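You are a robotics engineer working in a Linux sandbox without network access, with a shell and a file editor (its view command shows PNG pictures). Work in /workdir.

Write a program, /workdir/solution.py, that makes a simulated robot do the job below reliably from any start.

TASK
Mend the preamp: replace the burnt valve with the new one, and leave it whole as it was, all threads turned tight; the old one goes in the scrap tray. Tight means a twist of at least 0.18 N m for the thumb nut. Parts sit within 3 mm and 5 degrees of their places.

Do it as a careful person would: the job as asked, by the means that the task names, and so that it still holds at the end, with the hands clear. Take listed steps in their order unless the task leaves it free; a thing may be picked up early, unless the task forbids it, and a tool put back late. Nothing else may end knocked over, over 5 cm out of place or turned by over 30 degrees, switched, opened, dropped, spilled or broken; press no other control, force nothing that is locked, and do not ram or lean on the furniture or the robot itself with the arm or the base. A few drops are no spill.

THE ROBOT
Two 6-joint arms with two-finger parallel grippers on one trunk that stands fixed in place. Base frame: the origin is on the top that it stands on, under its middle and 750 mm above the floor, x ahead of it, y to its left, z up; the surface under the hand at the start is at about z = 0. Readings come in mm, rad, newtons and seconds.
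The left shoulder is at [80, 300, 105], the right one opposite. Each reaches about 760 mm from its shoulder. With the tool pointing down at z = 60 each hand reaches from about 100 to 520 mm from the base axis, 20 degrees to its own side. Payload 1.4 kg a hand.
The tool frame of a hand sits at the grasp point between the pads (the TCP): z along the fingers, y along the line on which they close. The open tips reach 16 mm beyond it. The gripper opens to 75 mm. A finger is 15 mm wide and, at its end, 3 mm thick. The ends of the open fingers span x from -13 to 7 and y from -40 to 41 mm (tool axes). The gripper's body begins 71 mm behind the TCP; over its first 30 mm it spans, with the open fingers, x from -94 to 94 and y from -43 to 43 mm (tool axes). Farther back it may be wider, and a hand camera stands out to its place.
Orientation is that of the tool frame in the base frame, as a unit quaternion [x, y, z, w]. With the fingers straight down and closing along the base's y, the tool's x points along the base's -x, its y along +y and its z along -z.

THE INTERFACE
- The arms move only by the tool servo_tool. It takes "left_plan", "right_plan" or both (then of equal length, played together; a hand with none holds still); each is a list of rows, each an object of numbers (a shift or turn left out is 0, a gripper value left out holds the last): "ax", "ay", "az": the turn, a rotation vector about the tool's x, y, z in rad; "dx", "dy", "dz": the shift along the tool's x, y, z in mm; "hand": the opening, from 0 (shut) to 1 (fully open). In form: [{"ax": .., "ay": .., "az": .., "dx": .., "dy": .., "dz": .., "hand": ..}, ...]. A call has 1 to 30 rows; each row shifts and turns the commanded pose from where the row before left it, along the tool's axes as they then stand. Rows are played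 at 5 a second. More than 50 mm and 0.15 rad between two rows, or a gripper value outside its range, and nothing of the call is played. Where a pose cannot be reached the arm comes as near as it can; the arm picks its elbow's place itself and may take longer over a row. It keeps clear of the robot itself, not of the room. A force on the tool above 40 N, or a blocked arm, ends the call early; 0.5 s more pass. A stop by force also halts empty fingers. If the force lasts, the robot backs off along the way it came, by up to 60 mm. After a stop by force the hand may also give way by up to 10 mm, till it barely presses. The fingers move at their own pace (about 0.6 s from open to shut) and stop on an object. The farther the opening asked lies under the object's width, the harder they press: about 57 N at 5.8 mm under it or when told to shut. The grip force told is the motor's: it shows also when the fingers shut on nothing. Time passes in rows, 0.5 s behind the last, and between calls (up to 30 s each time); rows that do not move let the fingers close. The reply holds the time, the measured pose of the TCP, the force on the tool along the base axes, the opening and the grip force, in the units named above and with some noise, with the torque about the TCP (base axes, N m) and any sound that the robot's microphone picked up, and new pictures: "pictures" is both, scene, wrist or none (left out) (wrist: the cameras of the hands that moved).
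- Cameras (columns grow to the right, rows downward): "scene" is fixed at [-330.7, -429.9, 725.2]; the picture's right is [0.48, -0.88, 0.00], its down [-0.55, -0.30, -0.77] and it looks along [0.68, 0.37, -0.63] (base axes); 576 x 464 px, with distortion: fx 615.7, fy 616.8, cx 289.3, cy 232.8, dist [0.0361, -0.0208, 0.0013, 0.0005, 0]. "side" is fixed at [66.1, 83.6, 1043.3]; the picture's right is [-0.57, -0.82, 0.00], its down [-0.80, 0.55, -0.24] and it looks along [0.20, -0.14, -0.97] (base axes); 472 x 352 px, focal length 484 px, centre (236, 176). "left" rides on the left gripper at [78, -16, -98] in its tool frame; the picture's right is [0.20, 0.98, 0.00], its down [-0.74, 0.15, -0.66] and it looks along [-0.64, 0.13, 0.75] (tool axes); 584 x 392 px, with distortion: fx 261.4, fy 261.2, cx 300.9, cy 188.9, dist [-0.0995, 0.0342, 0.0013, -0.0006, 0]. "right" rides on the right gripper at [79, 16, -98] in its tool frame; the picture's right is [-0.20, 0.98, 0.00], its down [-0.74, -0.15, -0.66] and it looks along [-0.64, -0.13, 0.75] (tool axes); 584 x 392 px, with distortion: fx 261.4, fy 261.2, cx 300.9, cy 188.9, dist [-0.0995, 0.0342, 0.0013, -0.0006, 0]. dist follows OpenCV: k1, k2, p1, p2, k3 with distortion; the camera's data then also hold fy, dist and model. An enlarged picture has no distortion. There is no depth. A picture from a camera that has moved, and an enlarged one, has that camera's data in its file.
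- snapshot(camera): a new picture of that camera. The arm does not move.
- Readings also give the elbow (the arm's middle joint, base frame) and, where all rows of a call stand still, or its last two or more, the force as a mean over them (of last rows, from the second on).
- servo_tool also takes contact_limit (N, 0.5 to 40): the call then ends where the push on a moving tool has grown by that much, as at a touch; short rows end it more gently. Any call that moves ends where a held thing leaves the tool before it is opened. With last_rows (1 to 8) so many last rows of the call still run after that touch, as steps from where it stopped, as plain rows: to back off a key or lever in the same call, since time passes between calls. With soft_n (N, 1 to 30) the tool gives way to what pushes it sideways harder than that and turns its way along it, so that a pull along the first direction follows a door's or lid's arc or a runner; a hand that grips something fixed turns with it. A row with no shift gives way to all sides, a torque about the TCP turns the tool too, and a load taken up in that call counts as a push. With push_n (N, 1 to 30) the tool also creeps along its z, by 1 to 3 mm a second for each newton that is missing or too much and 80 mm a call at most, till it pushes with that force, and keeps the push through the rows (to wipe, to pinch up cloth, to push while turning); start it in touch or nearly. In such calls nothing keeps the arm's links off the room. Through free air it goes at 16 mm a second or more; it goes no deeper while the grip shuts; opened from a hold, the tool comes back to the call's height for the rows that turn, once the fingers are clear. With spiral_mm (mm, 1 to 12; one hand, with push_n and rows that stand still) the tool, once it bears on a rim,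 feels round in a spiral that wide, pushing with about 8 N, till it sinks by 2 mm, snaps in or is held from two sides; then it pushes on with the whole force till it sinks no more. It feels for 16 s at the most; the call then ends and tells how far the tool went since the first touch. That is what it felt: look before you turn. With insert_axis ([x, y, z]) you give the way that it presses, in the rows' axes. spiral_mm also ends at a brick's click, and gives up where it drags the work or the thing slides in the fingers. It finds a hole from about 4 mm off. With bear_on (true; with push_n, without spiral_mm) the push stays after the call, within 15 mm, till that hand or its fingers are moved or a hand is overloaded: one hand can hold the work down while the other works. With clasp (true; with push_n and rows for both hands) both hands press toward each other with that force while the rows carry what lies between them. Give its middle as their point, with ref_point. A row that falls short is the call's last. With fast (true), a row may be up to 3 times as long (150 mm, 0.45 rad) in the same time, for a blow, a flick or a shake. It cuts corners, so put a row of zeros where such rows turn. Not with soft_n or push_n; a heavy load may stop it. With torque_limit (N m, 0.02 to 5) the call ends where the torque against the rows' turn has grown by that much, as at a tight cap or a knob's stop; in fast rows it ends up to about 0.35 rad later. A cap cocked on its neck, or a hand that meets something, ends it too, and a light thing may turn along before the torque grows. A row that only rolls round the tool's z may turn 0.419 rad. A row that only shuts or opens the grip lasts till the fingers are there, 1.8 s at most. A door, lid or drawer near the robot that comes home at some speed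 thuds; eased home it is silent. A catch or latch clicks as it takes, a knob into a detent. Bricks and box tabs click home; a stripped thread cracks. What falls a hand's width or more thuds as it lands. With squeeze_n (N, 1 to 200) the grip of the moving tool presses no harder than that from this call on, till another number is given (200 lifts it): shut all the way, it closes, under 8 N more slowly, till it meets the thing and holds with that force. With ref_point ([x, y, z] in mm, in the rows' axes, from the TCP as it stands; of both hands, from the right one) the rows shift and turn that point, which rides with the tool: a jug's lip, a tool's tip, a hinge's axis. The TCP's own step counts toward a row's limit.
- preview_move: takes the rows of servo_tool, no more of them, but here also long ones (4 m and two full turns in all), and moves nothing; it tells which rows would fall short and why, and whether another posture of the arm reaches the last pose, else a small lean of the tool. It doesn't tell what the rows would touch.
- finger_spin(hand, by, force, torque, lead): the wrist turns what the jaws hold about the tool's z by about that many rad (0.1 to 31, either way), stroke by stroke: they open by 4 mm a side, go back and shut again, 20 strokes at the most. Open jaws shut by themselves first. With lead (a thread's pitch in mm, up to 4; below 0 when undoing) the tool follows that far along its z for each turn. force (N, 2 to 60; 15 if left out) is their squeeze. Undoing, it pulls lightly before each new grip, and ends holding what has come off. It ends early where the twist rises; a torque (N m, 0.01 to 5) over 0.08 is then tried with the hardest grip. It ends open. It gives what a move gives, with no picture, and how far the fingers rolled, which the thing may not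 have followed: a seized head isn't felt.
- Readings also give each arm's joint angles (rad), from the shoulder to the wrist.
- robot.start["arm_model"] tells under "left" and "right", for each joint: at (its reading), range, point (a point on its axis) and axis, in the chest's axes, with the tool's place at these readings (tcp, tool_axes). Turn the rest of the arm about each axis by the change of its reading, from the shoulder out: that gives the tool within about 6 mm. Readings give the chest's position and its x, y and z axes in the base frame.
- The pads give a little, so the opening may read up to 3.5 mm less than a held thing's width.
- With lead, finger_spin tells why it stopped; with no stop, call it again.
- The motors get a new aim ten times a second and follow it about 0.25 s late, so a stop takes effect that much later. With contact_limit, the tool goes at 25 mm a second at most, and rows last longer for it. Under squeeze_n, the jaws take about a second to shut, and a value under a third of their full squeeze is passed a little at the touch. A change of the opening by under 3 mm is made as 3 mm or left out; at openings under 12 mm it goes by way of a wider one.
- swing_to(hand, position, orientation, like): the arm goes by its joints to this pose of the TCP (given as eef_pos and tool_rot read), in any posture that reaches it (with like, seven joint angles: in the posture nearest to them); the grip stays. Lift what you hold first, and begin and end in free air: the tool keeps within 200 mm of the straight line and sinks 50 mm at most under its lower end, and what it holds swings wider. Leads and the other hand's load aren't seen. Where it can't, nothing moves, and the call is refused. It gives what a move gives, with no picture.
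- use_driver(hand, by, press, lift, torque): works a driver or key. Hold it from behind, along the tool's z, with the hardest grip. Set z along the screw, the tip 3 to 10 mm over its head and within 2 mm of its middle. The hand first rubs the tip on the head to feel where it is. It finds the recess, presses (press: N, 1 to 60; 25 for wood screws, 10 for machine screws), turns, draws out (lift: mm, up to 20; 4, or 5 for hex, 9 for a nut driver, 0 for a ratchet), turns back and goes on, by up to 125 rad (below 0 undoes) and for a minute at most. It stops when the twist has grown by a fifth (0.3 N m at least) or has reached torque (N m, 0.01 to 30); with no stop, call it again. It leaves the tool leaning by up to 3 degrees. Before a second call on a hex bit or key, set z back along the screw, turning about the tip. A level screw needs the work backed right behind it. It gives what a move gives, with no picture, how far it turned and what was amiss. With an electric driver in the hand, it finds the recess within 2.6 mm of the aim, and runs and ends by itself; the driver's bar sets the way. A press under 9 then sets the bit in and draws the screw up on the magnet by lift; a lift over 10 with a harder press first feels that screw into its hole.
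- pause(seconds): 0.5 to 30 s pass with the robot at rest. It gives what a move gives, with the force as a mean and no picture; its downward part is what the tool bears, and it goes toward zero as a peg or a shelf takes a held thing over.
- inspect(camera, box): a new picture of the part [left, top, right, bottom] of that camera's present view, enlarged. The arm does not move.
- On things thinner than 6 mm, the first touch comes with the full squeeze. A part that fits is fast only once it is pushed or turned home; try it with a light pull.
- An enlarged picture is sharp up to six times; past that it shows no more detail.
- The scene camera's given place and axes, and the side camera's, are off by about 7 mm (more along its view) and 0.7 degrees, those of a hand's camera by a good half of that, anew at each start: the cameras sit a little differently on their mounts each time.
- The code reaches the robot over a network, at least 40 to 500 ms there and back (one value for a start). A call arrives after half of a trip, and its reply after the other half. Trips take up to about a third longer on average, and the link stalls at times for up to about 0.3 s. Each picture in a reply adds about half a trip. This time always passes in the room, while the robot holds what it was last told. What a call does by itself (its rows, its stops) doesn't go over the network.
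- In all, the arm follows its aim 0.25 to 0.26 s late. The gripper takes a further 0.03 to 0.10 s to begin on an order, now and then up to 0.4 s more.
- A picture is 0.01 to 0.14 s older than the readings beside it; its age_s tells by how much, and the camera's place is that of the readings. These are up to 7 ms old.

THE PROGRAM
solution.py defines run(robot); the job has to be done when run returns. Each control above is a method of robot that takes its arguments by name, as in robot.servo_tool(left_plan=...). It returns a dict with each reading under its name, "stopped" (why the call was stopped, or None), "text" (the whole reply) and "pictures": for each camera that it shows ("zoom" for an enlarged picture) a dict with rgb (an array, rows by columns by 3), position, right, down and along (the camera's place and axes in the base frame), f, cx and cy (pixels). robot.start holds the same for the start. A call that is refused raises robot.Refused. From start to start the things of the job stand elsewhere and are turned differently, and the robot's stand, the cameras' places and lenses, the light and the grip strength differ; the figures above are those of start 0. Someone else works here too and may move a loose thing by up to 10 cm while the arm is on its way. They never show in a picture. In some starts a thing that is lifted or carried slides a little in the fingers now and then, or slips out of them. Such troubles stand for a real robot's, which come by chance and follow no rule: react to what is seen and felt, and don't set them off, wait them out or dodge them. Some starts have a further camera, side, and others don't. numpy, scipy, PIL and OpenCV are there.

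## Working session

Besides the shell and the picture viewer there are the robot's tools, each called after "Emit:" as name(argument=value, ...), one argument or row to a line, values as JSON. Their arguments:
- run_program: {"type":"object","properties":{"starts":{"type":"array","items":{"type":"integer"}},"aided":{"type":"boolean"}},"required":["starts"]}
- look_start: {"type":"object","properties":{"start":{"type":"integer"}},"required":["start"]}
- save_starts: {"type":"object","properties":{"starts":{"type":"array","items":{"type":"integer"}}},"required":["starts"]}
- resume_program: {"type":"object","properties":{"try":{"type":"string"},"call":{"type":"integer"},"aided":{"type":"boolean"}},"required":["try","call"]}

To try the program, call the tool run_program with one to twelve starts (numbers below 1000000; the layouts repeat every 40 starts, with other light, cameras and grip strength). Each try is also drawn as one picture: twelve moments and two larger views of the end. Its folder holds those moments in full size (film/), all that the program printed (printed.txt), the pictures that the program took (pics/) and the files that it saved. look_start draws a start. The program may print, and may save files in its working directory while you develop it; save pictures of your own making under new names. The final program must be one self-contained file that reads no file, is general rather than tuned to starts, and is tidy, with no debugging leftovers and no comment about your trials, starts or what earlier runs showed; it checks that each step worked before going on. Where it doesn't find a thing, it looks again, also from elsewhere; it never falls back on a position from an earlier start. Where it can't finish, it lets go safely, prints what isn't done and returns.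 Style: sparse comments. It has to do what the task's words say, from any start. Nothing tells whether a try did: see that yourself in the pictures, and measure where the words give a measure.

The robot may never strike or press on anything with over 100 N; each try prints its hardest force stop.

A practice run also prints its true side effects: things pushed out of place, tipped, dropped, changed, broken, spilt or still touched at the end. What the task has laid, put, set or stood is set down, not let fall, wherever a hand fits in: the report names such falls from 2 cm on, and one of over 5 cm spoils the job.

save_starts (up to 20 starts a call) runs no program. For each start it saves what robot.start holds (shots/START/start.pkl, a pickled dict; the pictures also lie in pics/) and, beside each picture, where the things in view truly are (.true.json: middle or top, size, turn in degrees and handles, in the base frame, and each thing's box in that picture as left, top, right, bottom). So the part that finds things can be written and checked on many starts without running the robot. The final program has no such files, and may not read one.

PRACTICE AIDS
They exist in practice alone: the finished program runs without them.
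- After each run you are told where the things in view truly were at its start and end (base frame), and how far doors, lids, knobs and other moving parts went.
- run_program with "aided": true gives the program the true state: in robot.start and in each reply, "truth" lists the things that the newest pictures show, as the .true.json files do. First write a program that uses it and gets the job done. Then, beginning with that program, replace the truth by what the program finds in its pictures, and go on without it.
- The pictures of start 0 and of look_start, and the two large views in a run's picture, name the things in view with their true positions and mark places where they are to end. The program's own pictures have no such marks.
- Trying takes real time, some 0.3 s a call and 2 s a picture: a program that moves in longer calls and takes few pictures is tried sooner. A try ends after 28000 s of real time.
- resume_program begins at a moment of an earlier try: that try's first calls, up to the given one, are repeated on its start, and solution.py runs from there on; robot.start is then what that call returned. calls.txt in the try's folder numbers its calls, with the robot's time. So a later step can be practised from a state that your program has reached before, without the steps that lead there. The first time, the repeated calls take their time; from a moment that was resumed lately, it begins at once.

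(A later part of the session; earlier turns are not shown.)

```bash
cd /workdir && cat src/j1.py
```

```text
# ---------------------------------------------------------------- the things

def bulk(x, y, r, z0, z1):
    """A cylinder that is in the way but shows no dependable edges."""
    return Cylinder(x, y, r, z0, z1, ANY, False, False, False)


STUDS = np.array([[21.0, 0, 114], [-101.0, 0, 114]])
SOCKETS = np.array([[-14.0, 0, 51.5], [-66.0, 0, 51.5]])
CAGE_AT = np.array([-40.0, 0, 36])
STUD_TIP = 14.0
THREAD = 6.2
PITCH = 1.0
SPIGOT = 13.5
NUT_GRIP = 19.0
TIGHT = 0.32
PREAMP = [Box((-130, -75, 3), (130, 75, 36), LIGHT, 2.7, creases=False),
          Box((62.4, -4.7, 30), (120, 59.9, 87.8), DARK, 6, creases=False, foot=False),
          Cylinder(91, -42.2, 12, 36, 76.5, ANY, foot=False, sides=False)]
PREAMP += [bulk(x, y, 3, 36, z + STUD_TIP) for x, y, z in STUDS] + [bulk(x, y, 17, 36, 51) for x, y, _ in SOCKETS]
CAGE = [Box((-74.9, -27.8, 0), (74.9, 27.8, 78), DARK)]
NUT = [Cylinder(0, 0, 13.0, 5.1, 15.1, BRASS), bulk(0, 0, 7, 0, 5)]
VALVE = [Cylinder(0, 0, 15.7, 0.7, 18.5, DARK, top=False), bulk(0, 0, 13.9, 18.5, 44.5),
         Cylinder(0, 0, 13.96, 44.6, 53, ANY, top=False, sides=False), bulk(0, 0, 9, -SPIGOT, 58)]
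HOLDER = [Box((-35, -35, 0), (35, 35, 20), WOOD, 1.7, creases=False)]
TRAY = [Box((-60, -75, 0), (60, 75, 30), RED, 2.5, creases=False)]
ROBOT = [bulk(0, 0, 50, 0, 90), bulk(0, 0, 30, 0, 600), bulk(60, 300, 60, 0, 150), bulk(60, -300, 60, 0, 150)]


class Thing:
    """A thing that stands on the table (on is None), sits on another one or is held by an arm."""

    def __init__(self, name, solids, on=None, at=None, width=0.0, turns=(0,)):
        self.name, self.solids, self.on, self.at, self.width, self.turns = name, solids, on, at, width, turns
        self.points = np.vstack([solid.points() for solid in solids])
        self.top = self.points[:, 2].max()

    @property
    def T(self):
        return self.at if self.on is None else self.on.T @ self.at

    @property
    def placed(self):
        return self.at is not None and (not isinstance(self.on, Thing) or self.on.placed)

    def put(self, on, T):
        self.on, self.at = on, T if on is None else inv(on.T) @ T


def up(T, by):
    return pose(Z * by) @ T


def upright(T):
    return pose(T[:3, 3], Z * yaw_of(T))


def stripe(pic, T):
    """The turn that brings a valve's -y to its white stripe, or None where no stripe shows."""
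    eye = inv(T)[:3, 3]
    a = np.arctan2(eye[1], eye[0]) + rad(np.arange(-82, 83))
    wall = np.array([np.column_stack([16.1 * np.cos(a), 16.1 * np.sin(a), 0 * a + z]) for z in (5, 8, 11, 14)])
    white = np.sqrt(pic.sample(pic.project(apply(T, wall))).min(-1)).min(0)
    band = np.convolve(white, np.ones(11) / 11, 'same')
    flank = np.convolve(white, np.ones(3) / 3, 'same')
    k = np.arange(12, len(a) - 12)
    score = band[k] - np.maximum(flank[k - 11], flank[k + 11])
    best = k[score.argmax()]
    near = slice(best - 10, best + 11)
    weight = np.clip(white[near] - band[best] + 0.6 * score.max(), 1e-6, 0.4 * abs(score.max()) + 1e-6)
    log('stripe', '%.1f' % score.max(), 'off axis', best - 82, '%.1f' % np.degrees(wrap(weight @ a[near] / weight.sum() + np.pi / 2)))  #D
    return pose(turn=Z * (weight @ a[near] / weight.sum() + np.pi / 2)) if score.max() > 2 else None


# ---------------------------------------------------------------- the job

class Job:
    def __init__(self, robot):
        readings = dict(robot.start)
        self.right, self.left = Arm(robot, 'right', readings), Arm(robot, 'left', readings)
        self.preamp = Thing('preamp', PREAMP, turns=range(-45, 46, 5))
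        self.holder = Thing('valve holder', HOLDER, turns=range(-39, 45, 13))
        self.tray = Thing('scrap tray', TRAY, turns=range(-91, 90, 7))
        self.cage = Thing('cage', CAGE, self.preamp, pose(CAGE_AT), 55, range(-84, 85, 7))
        self.nuts = [Thing('thumb nut', NUT, self.preamp, pose(p), 25.4) for p in STUDS]
        self.valves = [Thing('valve', VALVE, self.preamp, pose(p), 27.6) for p in SOCKETS]
        self.new = Thing('new valve', VALVE, self.holder, pose(Z * 20), 27.6)
        self.things = [self.preamp, self.holder, self.tray, self.cage, self.new] + self.nuts + self.valves
        self.burnt = None

    # ------------------------------------------------------------ seeing

    def others(self, *skip, frame=np.eye(4)):
        return [Placed(solid, inv(frame) @ t.T) for t in self.things if t.placed and t not in skip
                for solid in t.solids]

    def outline(self, thing, without=()):
        """The outline of a thing with what sits on it, less what other things hide."""
        riders = [t for t in self.things if t.on is thing and t not in without]
        solids = thing.solids + [Placed(solid, t.at) for t in riders for solid in t.solids]
        return shape(solids, self.others(thing, *riders, *self.load(self.right), *self.load(self.left), frame=thing.T))

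    def accept(self, arm, thing, found):
        if found.share < (0.62 if found.count > 100 else 0.74) or found.count < 25:
            return False
        if thing in (self.preamp, self.holder, self.tray) and found.count > 60:
            arm.calibrate(thing.name, found.T)
        thing.put(None, upright(arm.camera @ found.T) if thing.solids is NUT else arm.level(found.T))
        return True

    def scan(self, arm, pic, outline, near, turns, span, taken=()):
        """The best fit of an outline among the poses round that one."""
        turns = [pose(turn=Z * (yaw_of(near) + rad(a))) for a in turns]
        fits = [fit([pic], outline, inv(arm.camera) @ T, 12, 4, reaches=(14, 10, 8, 6, 4, 3, 2, 2))
                for T in search(pic, arm.camera, outline, near[:3, 3] * (1, 1, 0), span, turns)]
        log('scan', ['%.2f/%d' % (f.share, f.count) for f in fits])  #D
        for f in fits:
            f.share *= all(norm((arm.camera @ f.T)[:3, 3] - p) > 20 for p in taken)
        return max(fits, key=lambda f: f.count * f.share)

    def see(self, arm, thing, reach=12, without=()):
        """Measure a thing near where it is believed to stand; returns the picture if it is there."""
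        pic = arm.masked(arm.picture(), self.load(arm))
        T0, outline = inv(arm.camera) @ thing.T, self.outline(thing, without)
        if thing.solids is NUT:
            found = match(pic, outline, T0, (15, 15, 3), (1, 1, 0.1), reach)
        else:
            found = match(pic, outline, T0, 10, 4, reach, inv(T0)[:3, 3])
        good = self.accept(arm, thing, found)
        if not good:
            log('poor', '%.2f' % found.share, found.count)  #D
            found = self.scan(arm, pic, outline, thing.T, [a for a in thing.turns if abs(a) < 8], 0)
            good = found.count > 45 and self.accept(arm, thing, found)
        note(pic, thing.name, found.T, outline)  #D
        log('see', thing.name, arm.side, pic.index, '%.2f' % found.share, found.count, thing.T[:3, 3], '%.2f' % np.degrees(yaw_of(thing.T)), 'tool in it', (inv(thing.T) @ arm.tool)[:3, 3], 'off', np.degrees(arm.offset))  #D
        return pic if good else None

    def look(self, arm, thing, reach=12, without=()):
        pic = self.see(arm, thing, reach, without)
        if not pic:
            raise Missing(thing)
        return pic

    def seek(self, arm, thing):
        """Search the present view for a thing that stands on the table, round where it was."""
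        pic = arm.masked(arm.picture(), self.load(arm))
        outline = shape(thing.solids + [Placed(solid, t.at) for t in self.things if t.on is thing for solid in t.solids])
        taken = [t.T[:3, 3] for t in self.things if t is not thing and t.solids is thing.solids and t.placed]
        found = self.scan(arm, pic, outline, thing.T, thing.turns, 90, taken)
        good = self.accept(arm, thing, found)
        note(pic, thing.name, found.T, outline)  #D
        log('seek', thing.name, arm.side, pic.index, good and thing.T[:3, 3], good and np.degrees(yaw_of(thing.T)), 'off', np.degrees(arm.offset))  #D
        return good

    def vantage(self, arm, cloud):
        """A pose of the hand, high over everything, from which its camera has a good view of these points."""
        blind, body = arm.masked(arm.lens, self.load(arm)), self.body(arm, arm.width)
        height = max(165, 140 + body[:, 2].max())
        views = [hand_pose((x, y, height), arm.bearing((x, y, 0)) + rad(yaw), rad(lean))
                 for x in range(110, 321, 35) for y in np.arange(-420, 100, 40) * arm.mirror[1]
                 for yaw in range(-60, 61, 20) for lean in (5, 20)]
        merits = []
        for view in views:
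            camera = view @ arm.mount
            P = apply(inv(camera), cloud)
            steep = np.minimum(unit(camera[:3, 3] - cloud)[:, 2], 0.75)
            shown = blind.shows(blind.project(P), 15) & (P[:, 2] > 50)
            merits.append((shown * steep).mean() - norm((view - arm.tool)[:3, 3]) / 1200
                          - norm(turn_of(inv(view) @ arm.tool)) / 25)
        for k in np.argsort(merits)[::-1]:
            if clearance(apply(views[k], body), ROBOT) > 30 and arm.shortfall(views[k]) < 2:
                log('vantage', views[k][:3, 3], np.degrees(yaw_of(views[k] @ pose(turn=Y * np.pi))), merits[k])  #D
                return views[k]
        raise Trouble('there is no place to look from')

    def hunt(self, arm, thing):
        """Look for a thing from above, from one place after another."""
        self.make_way(arm)
        for shift in ((0, 0), (-80, 0), (0, 80), (80, 0), (0, -80)):
            self.travel(arm, self.vantage(arm, apply(thing.T, thing.points) + (*shift, 0)))
            if self.seek(arm, thing):
                return
        raise Trouble(f'the {thing.name} cannot be found')

    def measure(self, arm, pic, thing, mm, deg):
        """Measure how a thing sits on the one below it, which this picture has just placed."""
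        found = match(pic, self.outline(thing), inv(arm.camera) @ thing.T, mm, deg)
        if found.share > 0.55:
            thing.put(thing.on, arm.camera @ found.T)
        note(pic, thing.name, found.T, self.outline(thing))  #D
        log('measure', thing.name, pic.index, '%.2f' % found.share, found.count, thing.at[:3, 3], np.degrees(turn_of(thing.at)))  #D
        return found.share > 0.55

    def close_up(self, arm, P):
        return arm.masked(arm.picture(arm.box(apply(inv(arm.camera), P), 2)))

    def in_hand(self, arm, thing):
        """Measure how a held thing sits between the fingers."""
        middle = apply(thing.T, thing.points.mean(0))
        pic = arm.masked(arm.picture()) if thing is self.cage else self.close_up(arm, middle)
        outline = shape([Placed(solid, thing.at) for solid in thing.solids])
        for reach, slide, tilt in ((10, 1.5, 2), (40, 6, 10)):
            found = match(pic, outline, inv(arm.mount), (slide, 1, slide), (1.5, tilt, 1.5), reach)
            if found.share > 0.75:
                break
        if found.share > 0.5:
            thing.at = arm.mount @ found.T @ thing.at
        note(pic, thing.name, found.T, outline)  #D
        log('in hand', thing.name, pic.index, reach, '%.2f' % found.share, found.count, inv(thing.at)[:3, 3], 'axis', np.degrees(thing.at[:2, 2]))  #D

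    # ------------------------------------------------------------ moving

    def load(self, arm):
        return [t for t in self.things if t.on is arm]

    def body(self, arm, opening):
        return np.vstack([arm.points(opening)] + [apply(t.at, t.points) for t in self.load(arm)])

    def travel(self, arm, goal, opening=None):
        """Go to a pose, as low over the things between as is safe."""
        start, obstacles = arm.tool, self.others(*self.load(arm)) + ROBOT
        points = self.body(arm, max(arm.width, opening or 0))
        if clearance(apply(goal, points), obstacles) < -2:
            raise Trouble(f'there is no room for the {arm.side} hand')
        middle = arm.forward((arm.q + arm.solve(goal, arm.zero)) / 2 + arm.offset)
        middle[:3, 3] = (start[:3, 3] + goal[:3, 3]) / 2
        ways = []
        for height in np.arange(min(start[2, 3], goal[2, 3], 214), 215, 10):
            way = [up(T, max(0, height - T[2, 3])) for T in (start, middle, goal)]
            swept = np.array([apply(arm.forward(q + arm.offset), points) for q in arm.route(way, 12, since=way[0])])
            ways.append((clearance(swept, obstacles).min(), way))
            if ways[-1][0] > 14:
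                break
        gap, way = max(ways, key=lambda w: w[0])
        log('travel', arm.side, goal[:3, 3], 'height %.0f gap %.0f' % (way[1][2, 3], gap))  #D
        arm.move(*way, goal, opening=opening)

    def withdraw(self, arm):
        home = hand_pose(np.array([270, -345, 160]) * arm.mirror, rad(-12) * arm.mirror[1])
        if norm((home - arm.tool)[:3, 3]) > 20:
            self.travel(arm, home)

    def make_way(self, arm):
        self.withdraw(self.left if arm is self.right else self.right)

    def choose(self, arm, thing, grasps, opening, places):
        """The grasp, in the thing's frame, that the arm reaches best at all these places, with room for the hand."""
        obstacles, points = self.others(thing) + ROBOT, arm.points(opening)
        costs = [0.1 * k + sum(arm.shortfall(T @ grasp) + max(0, 9 - clearance(apply(T @ grasp, points), obstacles))
                               for T in places) for k, grasp in enumerate(grasps)]
        log('choose', np.array(costs).round(1))  #D
        return grasps[int(np.argmin(costs))]

    def take(self, arm, thing, grasp, opening, squeeze):
        """Come down on a thing from above and shut the fingers on it."""
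        base = thing.on or thing
        above = lambda: up(thing.T @ grasp, thing.top - grasp[2, 3] + TIP + 22)
        self.travel(arm, above(), opening)
        self.look(arm, base, 24)
        arm.move(above())
        arm.move(thing.T @ grasp, step=8)
        self.see(arm, base)
        arm.settle(thing.T @ grasp, 1.2)
        seen = thing.T
        arm.grip(0, squeeze)
        if abs(arm.width - thing.width) > 4:
            arm.grip(opening)
            arm.move(above(), step=10)
            raise Trouble(f'the {thing.name} does not come between the fingers')
        arm.holds = thing.width
        thing.put(arm, seen)
        self.in_hand(arm, thing)

    def release(self, arm, thing, on, opening):
        """Ease the push, open the fingers and go up clear of the thing."""
        hand = arm.tool
        arm.move(hand, free=False)
        thing.put(on, upright(thing.T))
        arm.grip(opening)
        arm.move(up(hand, thing.top + TIP + 14 - (inv(thing.T) @ hand)[2, 3]), step=8)

    def spot(self, arm, thing, near, opening):
        """A free place on the table for the held thing, with room for the open hand."""
        obstacles, points = self.others(thing) + ROBOT, self.body(arm, opening)[::2]
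        held = inv(upright(thing.T)) @ arm.tool
        places = []
        for x in range(90, 300, 15):
            for y in range(-210, 120, 15):
                roll = arm.bearing((x, y, 0)) - yaw_of(held @ pose(turn=Y * np.pi))
< truncated lines 292-411 >
...ve(*self.arc(k, z, last, first), turn=0.4, opening=44, fast=True)
        else:
            raise Trouble('a nut does not come off')
        nut.on, nut.at, arm.holds = arm, inv(hand_pose(Z * NUT_GRIP, 0)), nut.width
        arm.move(self.on_stud(k, STUD_TIP + 14, last), step=5)
        self.in_hand(arm, nut)

    def remove_nut(self, k):
        nut = self.nuts[k]
        if nut.on is self.preamp:
            self.unscrew(k)
        if nut.on is self.right:
            self.park(self.right, nut, (130, -110), 44)

    def take_nut(self, nut):
        arm = self.right
        grasps = [inv(nut.T) @ hand_pose(nut.T[:3, 3] + Z * NUT_GRIP, arm.bearing(nut.T[:3, 3]) + rad(a))
                  for a in (0, 30, -30, 60, -60, 90, -90)]
        self.take(arm, nut, self.choose(arm, nut, grasps, 44, [nut.T]), 44, 200)
        arm.move(up(arm.tool, 20), step=6)

    def start_nut(self, k):
        """Put the held nut on its stud, turn it a stroke and try it with a light pull."""
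        arm, nut = self.right, self.nuts[k]
        first, last = self.roll_range(k)
        nut.at = nut.at @ pose(turn=Z * yaw_of(inv(nut.at) @ pose(turn=Y * np.pi)))
        at = lambda z, yaw: pose(STUDS[k] + Z * z, Z * (yaw - yaw_of(self.preamp.T)))
        hand = lambda z, yaw: self.preamp.T @ at(z, yaw) @ inv(nut.at)
        self.travel(arm, hand(STUD_TIP + 18, last))
        self.look(arm, self.preamp, 24)
        self.in_hand(arm, nut)
        arm.move(hand(STUD_TIP + 18, last), point=nut.at[:3, 3])
        self.insert(arm, nut, at(STUD_TIP, last), rad(6))
        arm.move(hand(THREAD - 3, last), step=2, free=False)
        arm.move(*[hand(THREAD - 3, yaw) for yaw in np.linspace(last, first, 14)], turn=0.15, free=False)
        low = arm.tool[2, 3]
        log('nut at', (inv(self.preamp.T) @ nut.T)[:3, 3])  #D
        arm.move(hand((inv(self.preamp.T) @ nut.T)[2, 3] - STUDS[k][2] + 8, first), step=2, free=False)
        log('pull', arm.tool[2, 3] - low)  #D
        if arm.tool[2, 3] - low > 5:
            raise Trouble('a nut does not take the thread')
        arm.move(hand(THREAD, first), step=3, free=False)
        nut.on, nut.at = self.preamp, pose(STUDS[k] + Z * (THREAD - 0.5))
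        arm.grip(44)

    def tighten(self, k, z, yaw):
        """Turn a nut on in small steps; returns whether it bears the twist of a tight one."""
        arm = self.right
        arm.grip(0)
        twists = [0]
        for turn in range(2, 46, 3):
            arm.move(self.on_stud(k, z, yaw - rad(turn)), free=False)
            twists.append(arm.read('ft_torque')[2])
            if min(twists[-2:]) > TIGHT or abs(arm.width - self.nuts[k].width) > 3:
                break
        log('tighten', np.array(twists))  #D
        arm.move(arm.tool, free=False)
        arm.grip(44)
        return min(twists[-2:]) > TIGHT

    def run_down(self, k):
        arm, nut = self.right, self.nuts[k]
        first, last = self.roll_range(k)
        gain = PITCH * (last - first) / (2 * np.pi)
        z = nut.at[2, 3] - STUDS[k][2]
        if norm((self.on_stud(k, z, first) - arm.tool)[:3, 3]) > 6:
            z = self.straddle(k, last)
        yaw, stiff = yaw_of(arm.tool @ pose(turn=Y * np.pi)), False
        for _ in range(int(3 * THREAD / gain)):
            middle = (first + last) / 2
            arm.move(*self.arc(k, z, middle + wrap(yaw - middle), last), turn=0.4, opening=44, fast=True)
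            z = max(0, np.clip(self.nut_height(k), z - 1, z + 1))
            arm.move(self.on_stud(k, z, last))
            if stiff and self.tighten(k, z, last):
                break
            if not stiff:
                nut.at = pose(STUDS[k] + Z * max(0, z - gain))
                reply = arm.move(*self.arc(k, z - gain, last, first), turn=0.4 if z > 1.5 else 0.14, opening=0,
                                 fast=z > 1.5, torque_limit=0.2, free=False)
                arm.move(arm.tool, free=False)
                z = max(0, z - gain)
                log('stroke', '%.1f' % z, (inv(self.preamp.T) @ arm.tool)[:3, 3], reply['cut'])  #D
            stiff = not stiff and (reply['cut'] or arm.read('ft_torque')[2] > 0.2)
            yaw = yaw_of(arm.tool @ pose(turn=Y * np.pi))
        else:
            raise Trouble('a nut does not get tight')
        arm.move(up(arm.tool, 32), step=8)
        if self.nut_height(k) > 2:
            raise Trouble('a nut is tight but not down on the cage')

    def refit_nut(self, k):
        nut = self.nuts[k]
        if nut.on is None:
            self.take_nut(nut)
        if nut.on is self.right:
            self.start_nut(k)
        self.run_down(k)

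    # ------------------------------------------------------------ the cage

    def take_cage(self):
        arm, cage, seat = self.right, self.cage, self.preamp.T @ pose(CAGE_AT)
        grasps = [hand_pose((0, 0, 46), yaw, rad(lean)) for lean in (6, 9, 12, 15, 18) for yaw in (np.pi, 0)]
        self.take(arm, cage, self.choose(arm, cage, grasps, OPEN, [cage.T, seat, up(seat, 100)]), OPEN, 40)

    def over_preamp(self, z):
        return self.preamp.T @ pose(CAGE_AT + Z * z) @ inv(self.cage.at)

    def remove_cage(self):
        arm, cage = self.right, self.cage
        if cage.on is self.preamp:
            self.take_cage()
            arm.move(up(arm.tool, 18), step=3, free=False)
            self.in_hand(arm, cage)
            self.see(arm, self.preamp)
            arm.move(self.over_preamp(102), step=8, point=cage.at[:3, 3])
            self.in_hand(arm, cage)
        if cage.on is arm:
            self.park(arm, cage, (170, 40), OPEN)

    def lower_cage(self):
        arm, cage = self.right, self.cage
        self.hunt(arm, self.preamp)
        self.travel(arm, self.over_preamp(106))
        self.in_hand(arm, cage)
        arm.settle(self.over_preamp(102), 2, point=cage.at[:3, 3])
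        for z in (80, 58):
            arm.move(self.over_preamp(z), step=4, free=False, point=cage.at[:3, 3])
            if (inv(self.over_preamp(z)) @ arm.tool)[2, 3] < -6:
                raise Trouble('the cage does not go down over the valves')
        self.see(arm, self.preamp)
        self.in_hand(arm, cage)
        self.insert(arm, cage, pose(CAGE_AT + Z * 15.5), rad(1.5))

    def seat_cage(self, vigour):
        """The studs have shoulders: work the cage to and fro until its holes are down over them."""
        arm, cage = self.right, self.cage
        arm.move(self.over_preamp(0), step=2.5, free=False)
        self.see(arm, self.preamp)
        for r in vigour * np.array([2.0, 4.0]):
            ring = [pose((r * np.cos(a), r * np.sin(a), -2), Z * rad(0.6) * r * np.sin(3 * a)) for a in np.arange(18) * 0.35]
            arm.move(*[self.preamp.T @ pose(CAGE_AT) @ T @ inv(cage.at) for T in ring], self.over_preamp(-2), free=False)
            log('cage at', (inv(self.preamp.T) @ cage.T)[:3, 3])  #D
        self.release(arm, cage, self.preamp, OPEN)
        self.measure(arm, self.look(arm, self.preamp, without=[cage]), cage, 3, 3)
        ends = apply(cage.at, (STUDS - CAGE_AT) * X)[:, 2] - CAGE_AT[2]
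        log('cage ends', ends)  #D
        return ends.max() < 1.5

    def refit_cage(self):
        arm, cage = self.right, self.cage
        self.make_way(arm)
        if cage.on is None:
            self.take_cage()
            arm.move(up(arm.tool, 20), step=6)
        if cage.on is arm:
            self.lower_cage()
        for vigour in (1, 1.5, 0.7, 2):
            if cage.on is not arm:
                self.take_cage()
            if self.seat_cage(vigour):
                cage.at = pose(np.r_[cage.at[:2, 3], CAGE_AT[2]], Z * yaw_of(cage.at))
                return
        raise Trouble('the cage does not sit down on the chassis')

    # ------------------------------------------------------------ the valves

    def find_burnt(self):
        """A burnt valve's cap has turned white all over; a good one's is a dark mirror."""
        arm = self.right
        disc = np.array([(x, y, 53) for x in range(-6, 7, 2) for y in range(-6, 7, 2)])
        for p, yaw, lean in (((-40, -40, 150), 90, 0), ((-30, -75, 120), 100, 25)):
            self.travel(arm, self.preamp.T @ hand_pose(p, rad(yaw), rad(lean)), OPEN)
            self.look(arm, self.preamp, 24)
            pic = self.close_up(arm, apply(self.preamp.T, SOCKETS.mean(0) + Z * 40))
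            caps = [np.percentile(pic.sample(pic.project(apply(inv(arm.camera) @ valve.T, disc))).mean(-1), 25)
                    for valve in self.valves]
            log('caps', caps)  #D
            if max(caps) > 1.6 * min(caps):
                self.burnt = int(np.argmax(caps))
                return
        raise Trouble('neither valve looks burnt')

    def pull(self, old):
        arm = self.right
        grasps = [hand_pose((0, 0, 44), rad(yaw), rad(lean)) for lean in (15, 25) for yaw in (180, 165, 150, 135, 90)]
        self.take(arm, old, self.choose(arm, old, grasps, 44, [old.T, up(old.T, 60)]), 44, 35)
        hand = arm.tool
        for pull in range(6, 43, 6):
            arm.move(up(hand, pull), step=2, free=False)
            if arm.tool[2, 3] - hand[2, 3] > SPIGOT:
                break
        arm.move(up(hand, 50), step=5)
        self.in_hand(arm, old)

    def lay_in_tray(self, old):
        """Stand the valve's foot on the tray's floor, aslant, and let it swing down between the pads."""
        arm, tray = self.right, self.tray
        def floor():
            bearing = arm.bearing(tray.T[:3, 3])
            return pose(tray.T[:3, 3] + 4 * Z, Z * (bearing + wrap(yaw_of(tray.T) - bearing, np.pi / 2)))
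        self.travel(arm, floor() @ hand_pose((0, 0, 110), 0, rad(-10)))
        self.look(arm, tray, 30)
        self.in_hand(arm, old)
        foot = apply(old.at, -SPIGOT * Z)
        slant, length = rad(35), norm(foot)
        lean = np.arctan2(foot[0], foot[2]) - slant
        way = [floor() @ hand_pose((length * np.sin(a) - 36, 0, length * np.cos(a) + 2 + 13 * s), 0, lean * (1 - s))
               for s, a in zip(np.linspace(0, 1, 8), np.linspace(slant, np.pi / 2, 8))]
        arm.move(up(way[0], 50), up(way[0], 15), step=10)
        arm.grip(0, 10)
        arm.move(up(way[0], -2), step=2.5, free=False)
        arm.move(*way, step=4, free=False)
        hand = arm.tool
        old.on = old.at = None
        arm.grip(50)
        arm.move(up(hand, 80), step=10)
        arm.picture()  #D

    def scrap_old(self):
        if self.burnt is None:
            self.find_burnt()
        old = self.valves[self.burnt]
        if old.on is self.preamp:
            self.pull(old)
        if old.on is self.right:
            self.lay_in_tray(old)

    def take_new(self):
        arm, new, holder = self.left, self.new, self.holder
        for yaw in (0, -50, 50):
            self.travel(arm, pose(holder.T[:3, 3], Z * rad(yaw)) @ hand_pose((-50, 0, 120), 0, rad(15)), OPEN)
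            self.look(arm, holder, 30)
            pic = self.close_up(arm, apply(new.T, 20 * Z))
            self.measure(arm, pic, new, (1.5, 1.5, 0.5), (1, 1, 0.1))
            spin = stripe(pic, inv(arm.camera) @ new.T)
            if spin is not None:
                break
        else:
            raise Trouble("the new valve's stripe is not to be seen")
        new.at = new.at @ spin
        seat = self.preamp.T @ pose(SOCKETS[self.burnt])
        grasps = [hand_pose((0, 0, 45), rad(yaw), rad(lean)) for lean in (30, 35, 25, 40) for yaw in (35, 45, 25, 15, 60)]
        self.take(arm, new, self.choose(arm, new, grasps, 40, [new.T, seat, up(seat, 50)]), 48, 35)
        arm.move(up(arm.tool, SPIGOT + 20), step=3)

    def plug_in(self):
        arm, new, seat = self.left, self.new, SOCKETS[self.burnt]
        self.make_way(arm)
        if new.on is not arm:
            self.take_new()
        self.in_hand(arm, new)
        at = lambda z: self.preamp.T @ pose(seat + Z * z) @ inv(new.at)
        self.hunt(arm, self.preamp)
        self.travel(arm, at(40))
        self.look(arm, self.preamp, 20)
        self.in_hand(arm, new)
        arm.move(at(40), point=new.at[:3, 3])
        self.insert(arm, new, pose(seat + Z * (SPIGOT - 1)), rad(4))
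        arm.move(at(0), step=2, free=False)
        for force in (25, 29, 33, 36):
            self.see(arm, self.preamp)
            reply = arm.press(at(0), force)
            if 'snap' in reply['text'] or 'click' in reply['text']:
                break
        self.see(arm, self.preamp)  #D
        self.in_hand(arm, new)  #D
        log('push', force, (inv(self.preamp.T) @ new.T)[:3, 3], np.degrees(turn_of(inv(self.preamp.T) @ new.T)))  #D
        self.release(arm, new, self.preamp, 40)
        self.look(arm, self.preamp, without=[new])
        self.measure(arm, self.close_up(arm, apply(new.T, 20 * Z)), new, (0.5, 0.5, 5), (2, 2, 0.1))
        new.at = pose(seat)

    # ------------------------------------------------------------ the whole

    def survey(self):
        right, left = self.right, self.left
        for arm in (right, left):
            arm.find_camera()
            arm.move(up(arm.tool, 160 - arm.tool[2, 3]), hand_pose(np.array([260, -300, 165]) * arm.mirror, 0))
        left.move(hand_pose((215, 205, 160), rad(-10)))
        right.move(hand_pose((200, -200, 168), rad(20)))
        for arm, thing, p in ((right, self.preamp, (270, -160, 0)), (right, self.tray, (290, -380, 0)),
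                              (left, self.holder, (290, 190, 0))):
            thing.at = pose(p, Z * rad(-90))
            if not self.seek(arm, thing):
                self.hunt(arm, thing)
        self.travel(left, pose(self.holder.T[:3, 3]) @ hand_pose((-30, 80, 150), rad(-45), rad(15)))
        self.see(left, self.holder, 30)
        self.withdraw(left)

    def back_off(self, arm):
        """Go straight up, clear of everything."""
        arm.move(arm.tool, free=False)
        if not arm.holds:
            arm.grip(max(44, min(OPEN, arm.width + 18)))
        lowest = apply(arm.tool, self.body(arm, arm.width))[:, 2].min()
        arm.move(up(arm.tool, np.clip(140 - lowest, 1, 110)), step=8)

    def recover(self, arm, thing):
        """Find a thing that has slipped out of the fingers."""
        log('SLIP', thing.name, thing.T[:3, 3])  #D
        thing.put(None, upright(up(thing.T, -thing.T[2, 3])))
        self.back_off(arm)
        tru(arm, camera=arm.side)  #D
        self.hunt(arm, thing)

    def attempt(self, arm, step, *details):
        """Do a step; after a trouble, get clear, look again and go on from where things stand."""
        for tries in range(4, -1, -1):
            try:
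                return step(*details)
            except Trouble as trouble:
                log('TROUBLE', repr(trouble))  #D
                if not tries:
                    raise
                if isinstance(trouble, Slipped):
                    self.recover(arm, self.load(arm)[0])
                    continue
                self.back_off(arm)
                if isinstance(trouble, Missing):
                    self.hunt(arm, trouble.thing)
```

```bash
cd /workdir && sed -n 286,415p src/j1.py
```

```text
        obstacles, points = self.others(thing) + ROBOT, self.body(arm, opening)[::2]
        held = inv(upright(thing.T)) @ arm.tool
        places = []
        for x in range(90, 300, 15):
            for y in range(-210, 120, 15):
                roll = arm.bearing((x, y, 0)) - yaw_of(held @ pose(turn=Y * np.pi))
                places += [(pose((x, y, 0), Z * (roll + rad(a))), abs(a)) for a in (-60, -30, 0, 30, 60)]
        gaps = clearance(np.array([apply(T @ held, points) for T, _ in places]), obstacles)
        costs = [norm(T[:2, 3] - near) + 0.3 * a - 8 * min(gap, 32) for (T, a), gap in zip(places, gaps)]
        for k in np.argsort(costs):
            if gaps[k] > 8 and max(arm.shortfall(up(places[k][0] @ held, z)) for z in (-15, 45)) < 0.5:
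                log('spot', thing.name, places[k][0][:2, 3], np.degrees(yaw_of(places[k][0])), 'gap', gaps[k])  #D
                return places[k][0]
        raise Trouble(f'there is no free place for the {thing.name}')

    def park(self, arm, thing, near, opening):
        """Set the held thing down on the table."""
        place = self.spot(arm, thing, near, opening)
        self.travel(arm, up(place @ inv(thing.at), 24))
        self.in_hand(arm, thing)
        hand = place @ inv(thing.at)
        arm.move(up(hand, 8), step=6)
        for depth in (7, 15):
            arm.move(up(hand, -depth), step=2.5, free=False)
            if arm.tool[2, 3] > hand[2, 3] - depth + 3.5:
                break
        self.release(arm, thing, None, opening)
        self.see(arm, thing)

    def align(self, arm, thing, at):
        """Hold a thing at this pose in the preamp's frame, as the camera sees the two."""
        for _ in range(4):
            self.look(arm, self.preamp)
            self.in_hand(arm, thing)
            goal = self.preamp.T @ at
            off = inv(goal) @ thing.T
            log('align', off[:3, 3], np.degrees(turn_of(off)))  #D
            if norm(off[:2, 3]) < 0.7 and abs(off[2, 3]) < 2 and norm(turn_of(off)) < rad(1.2):
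                break
            arm.move(goal @ inv(thing.at), step=4, point=thing.at[:3, 3])
            arm.settle(goal @ inv(thing.at), 0.6, 3, thing.at[:3, 3])

    def feel_in(self, arm, thing, at, twist):
        """Lower a thing to where it first meets its seat and feel round until it sinks in."""
        T, drift = self.preamp.T @ at, np.zeros(3)
        for r in (0, 2, 3.5, 5):
            ring = [(r * np.cos(a), r * np.sin(a), np.sin(2 * a)) for a in np.arange(0, 2 * np.pi, 2 / r)] if r else []
            arm.move(*[T @ pose(np.array([x, y, -6.5]) - drift, Z * twist * s) @ inv(thing.at)
                       for x, y, s in ring + [(0, 0, 0)]], step=2, free=False, point=thing.at[:3, 3])
            off = (inv(T) @ thing.T)[:3, 3]
            log('feel', r, off)  #D
            if off[2] < -4:
                return True
            drift += np.clip(off, -4, 4) * (0.7, 0.7, 0)
        return False

    def insert(self, arm, thing, at, twist):
        """Bring a thing just over this pose in the preamp's frame, where it meets its seat, and get it started."""
        for _ in range(4):
            arm.move(self.preamp.T @ up(at, 5) @ inv(thing.at), step=4, point=thing.at[:3, 3])
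            self.align(arm, thing, up(at, 5))
            if self.feel_in(arm, thing, at, twist):
                return
        raise Trouble(f'the {thing.name} does not go in')

    # ------------------------------------------------------------ the nuts

    def roll_range(self, k):
        """The widest arc of bearings, up to 200 degrees, over which the hand can stand upright on a stud."""
        p = apply(self.preamp.T, STUDS[k] + Z * (NUT_GRIP + 7))
        yaws = self.right.bearing(p) + rad(np.arange(-110, 111, 10))
        short = np.array([self.right.shortfall(hand_pose(p, yaw)) for yaw in yaws])
        for allowed in (0.7, 1.5, 2.5, 4, np.inf):
            runs = [(j - i, i, j) for i in range(len(yaws)) for j in range(i, min(i + 21, len(yaws)))
                    if short[i:j + 1].max() < allowed]
            if runs and max(runs)[0] >= 10 - allowed:
                break
        _, i, j = max(runs)
        log('range', np.degrees(yaws[[i, j]]), allowed)  #D
        return yaws[i], yaws[j]

    def on_stud(self, k, z, yaw):
        """The hand's pose on a nut that stands z above its seat."""
        return hand_pose(apply(self.preamp.T, STUDS[k] + Z * (z + NUT_GRIP)), yaw)

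    def arc(self, k, z, a, b):
        return [self.on_stud(k, z, yaw) for yaw in np.linspace(a, b, int(abs(b - a) / 0.3) + 2)[1:]]

    def nut_height(self, k):
        arm, nut = self.right, self.nuts[k]
        pic = self.see(arm, self.preamp, without=[nut])
        if pic:
            self.measure(arm, pic, nut, (0.5, 0.5, 4), (1, 1, 0.1))
        nut.at = pose(STUDS[k] + Z * (nut.at[2, 3] - STUDS[k][2]))
        return nut.at[2, 3] - STUDS[k][2]

    def straddle(self, k, yaw):
        """Put the open fingers round a nut on its stud; returns the nut's height."""
        arm = self.right
        self.travel(arm, self.on_stud(k, 30, yaw), 44)
        self.look(arm, self.preamp, 24)
        z = max(0, self.nut_height(k))
        arm.move(self.on_stud(k, 30, yaw), self.on_stud(k, z, yaw), step=6)
        return z

    def unscrew(self, k):
        arm, nut = self.right, self.nuts[k]
        first, last = self.roll_range(k)
        gain = PITCH * (last - first) / (2 * np.pi)
        z = self.straddle(k, first)
        for stroke in range(int(2 * THREAD / gain)):
            if stroke % 4 == 0:
                z = np.clip(self.nut_height(k), max(0, z - 1), z + 1)
                arm.move(self.on_stud(k, z, first))
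            start = arm.tool[2, 3] + gain
            z += gain
            nut.at = pose(STUDS[k] + Z * z)
            arm.move(*self.arc(k, z, first, last), self.on_stud(k, z + 6, last), turn=0.4, opening=0,
                     fast=stroke > 0, free=False)
            log('stroke', stroke, '%.1f' % z, 'rise %.1f' % (arm.tool[2, 3] - start), (inv(self.preamp.T) @ arm.tool)[:3, 3])  #D
            if arm.tool[2, 3] - start > 3.2:
                arm.move(self.on_stud(k, z + 11, last), step=3, free=False)
                if arm.tool[2, 3] - start > 7:
                    break
            arm.move(self.on_stud(k, z, last), free=False)
            arm.move(*self.arc(k, z, last, first), turn=0.4, opening=44, fast=True)
        else:
            raise Trouble('a nut does not come off')
        nut.on, nut.at, arm.holds = arm, inv(hand_pose(Z * NUT_GRIP, 0)), nut.width
        arm.move(self.on_stud(k, STUD_TIP + 14, last), step=5)
```

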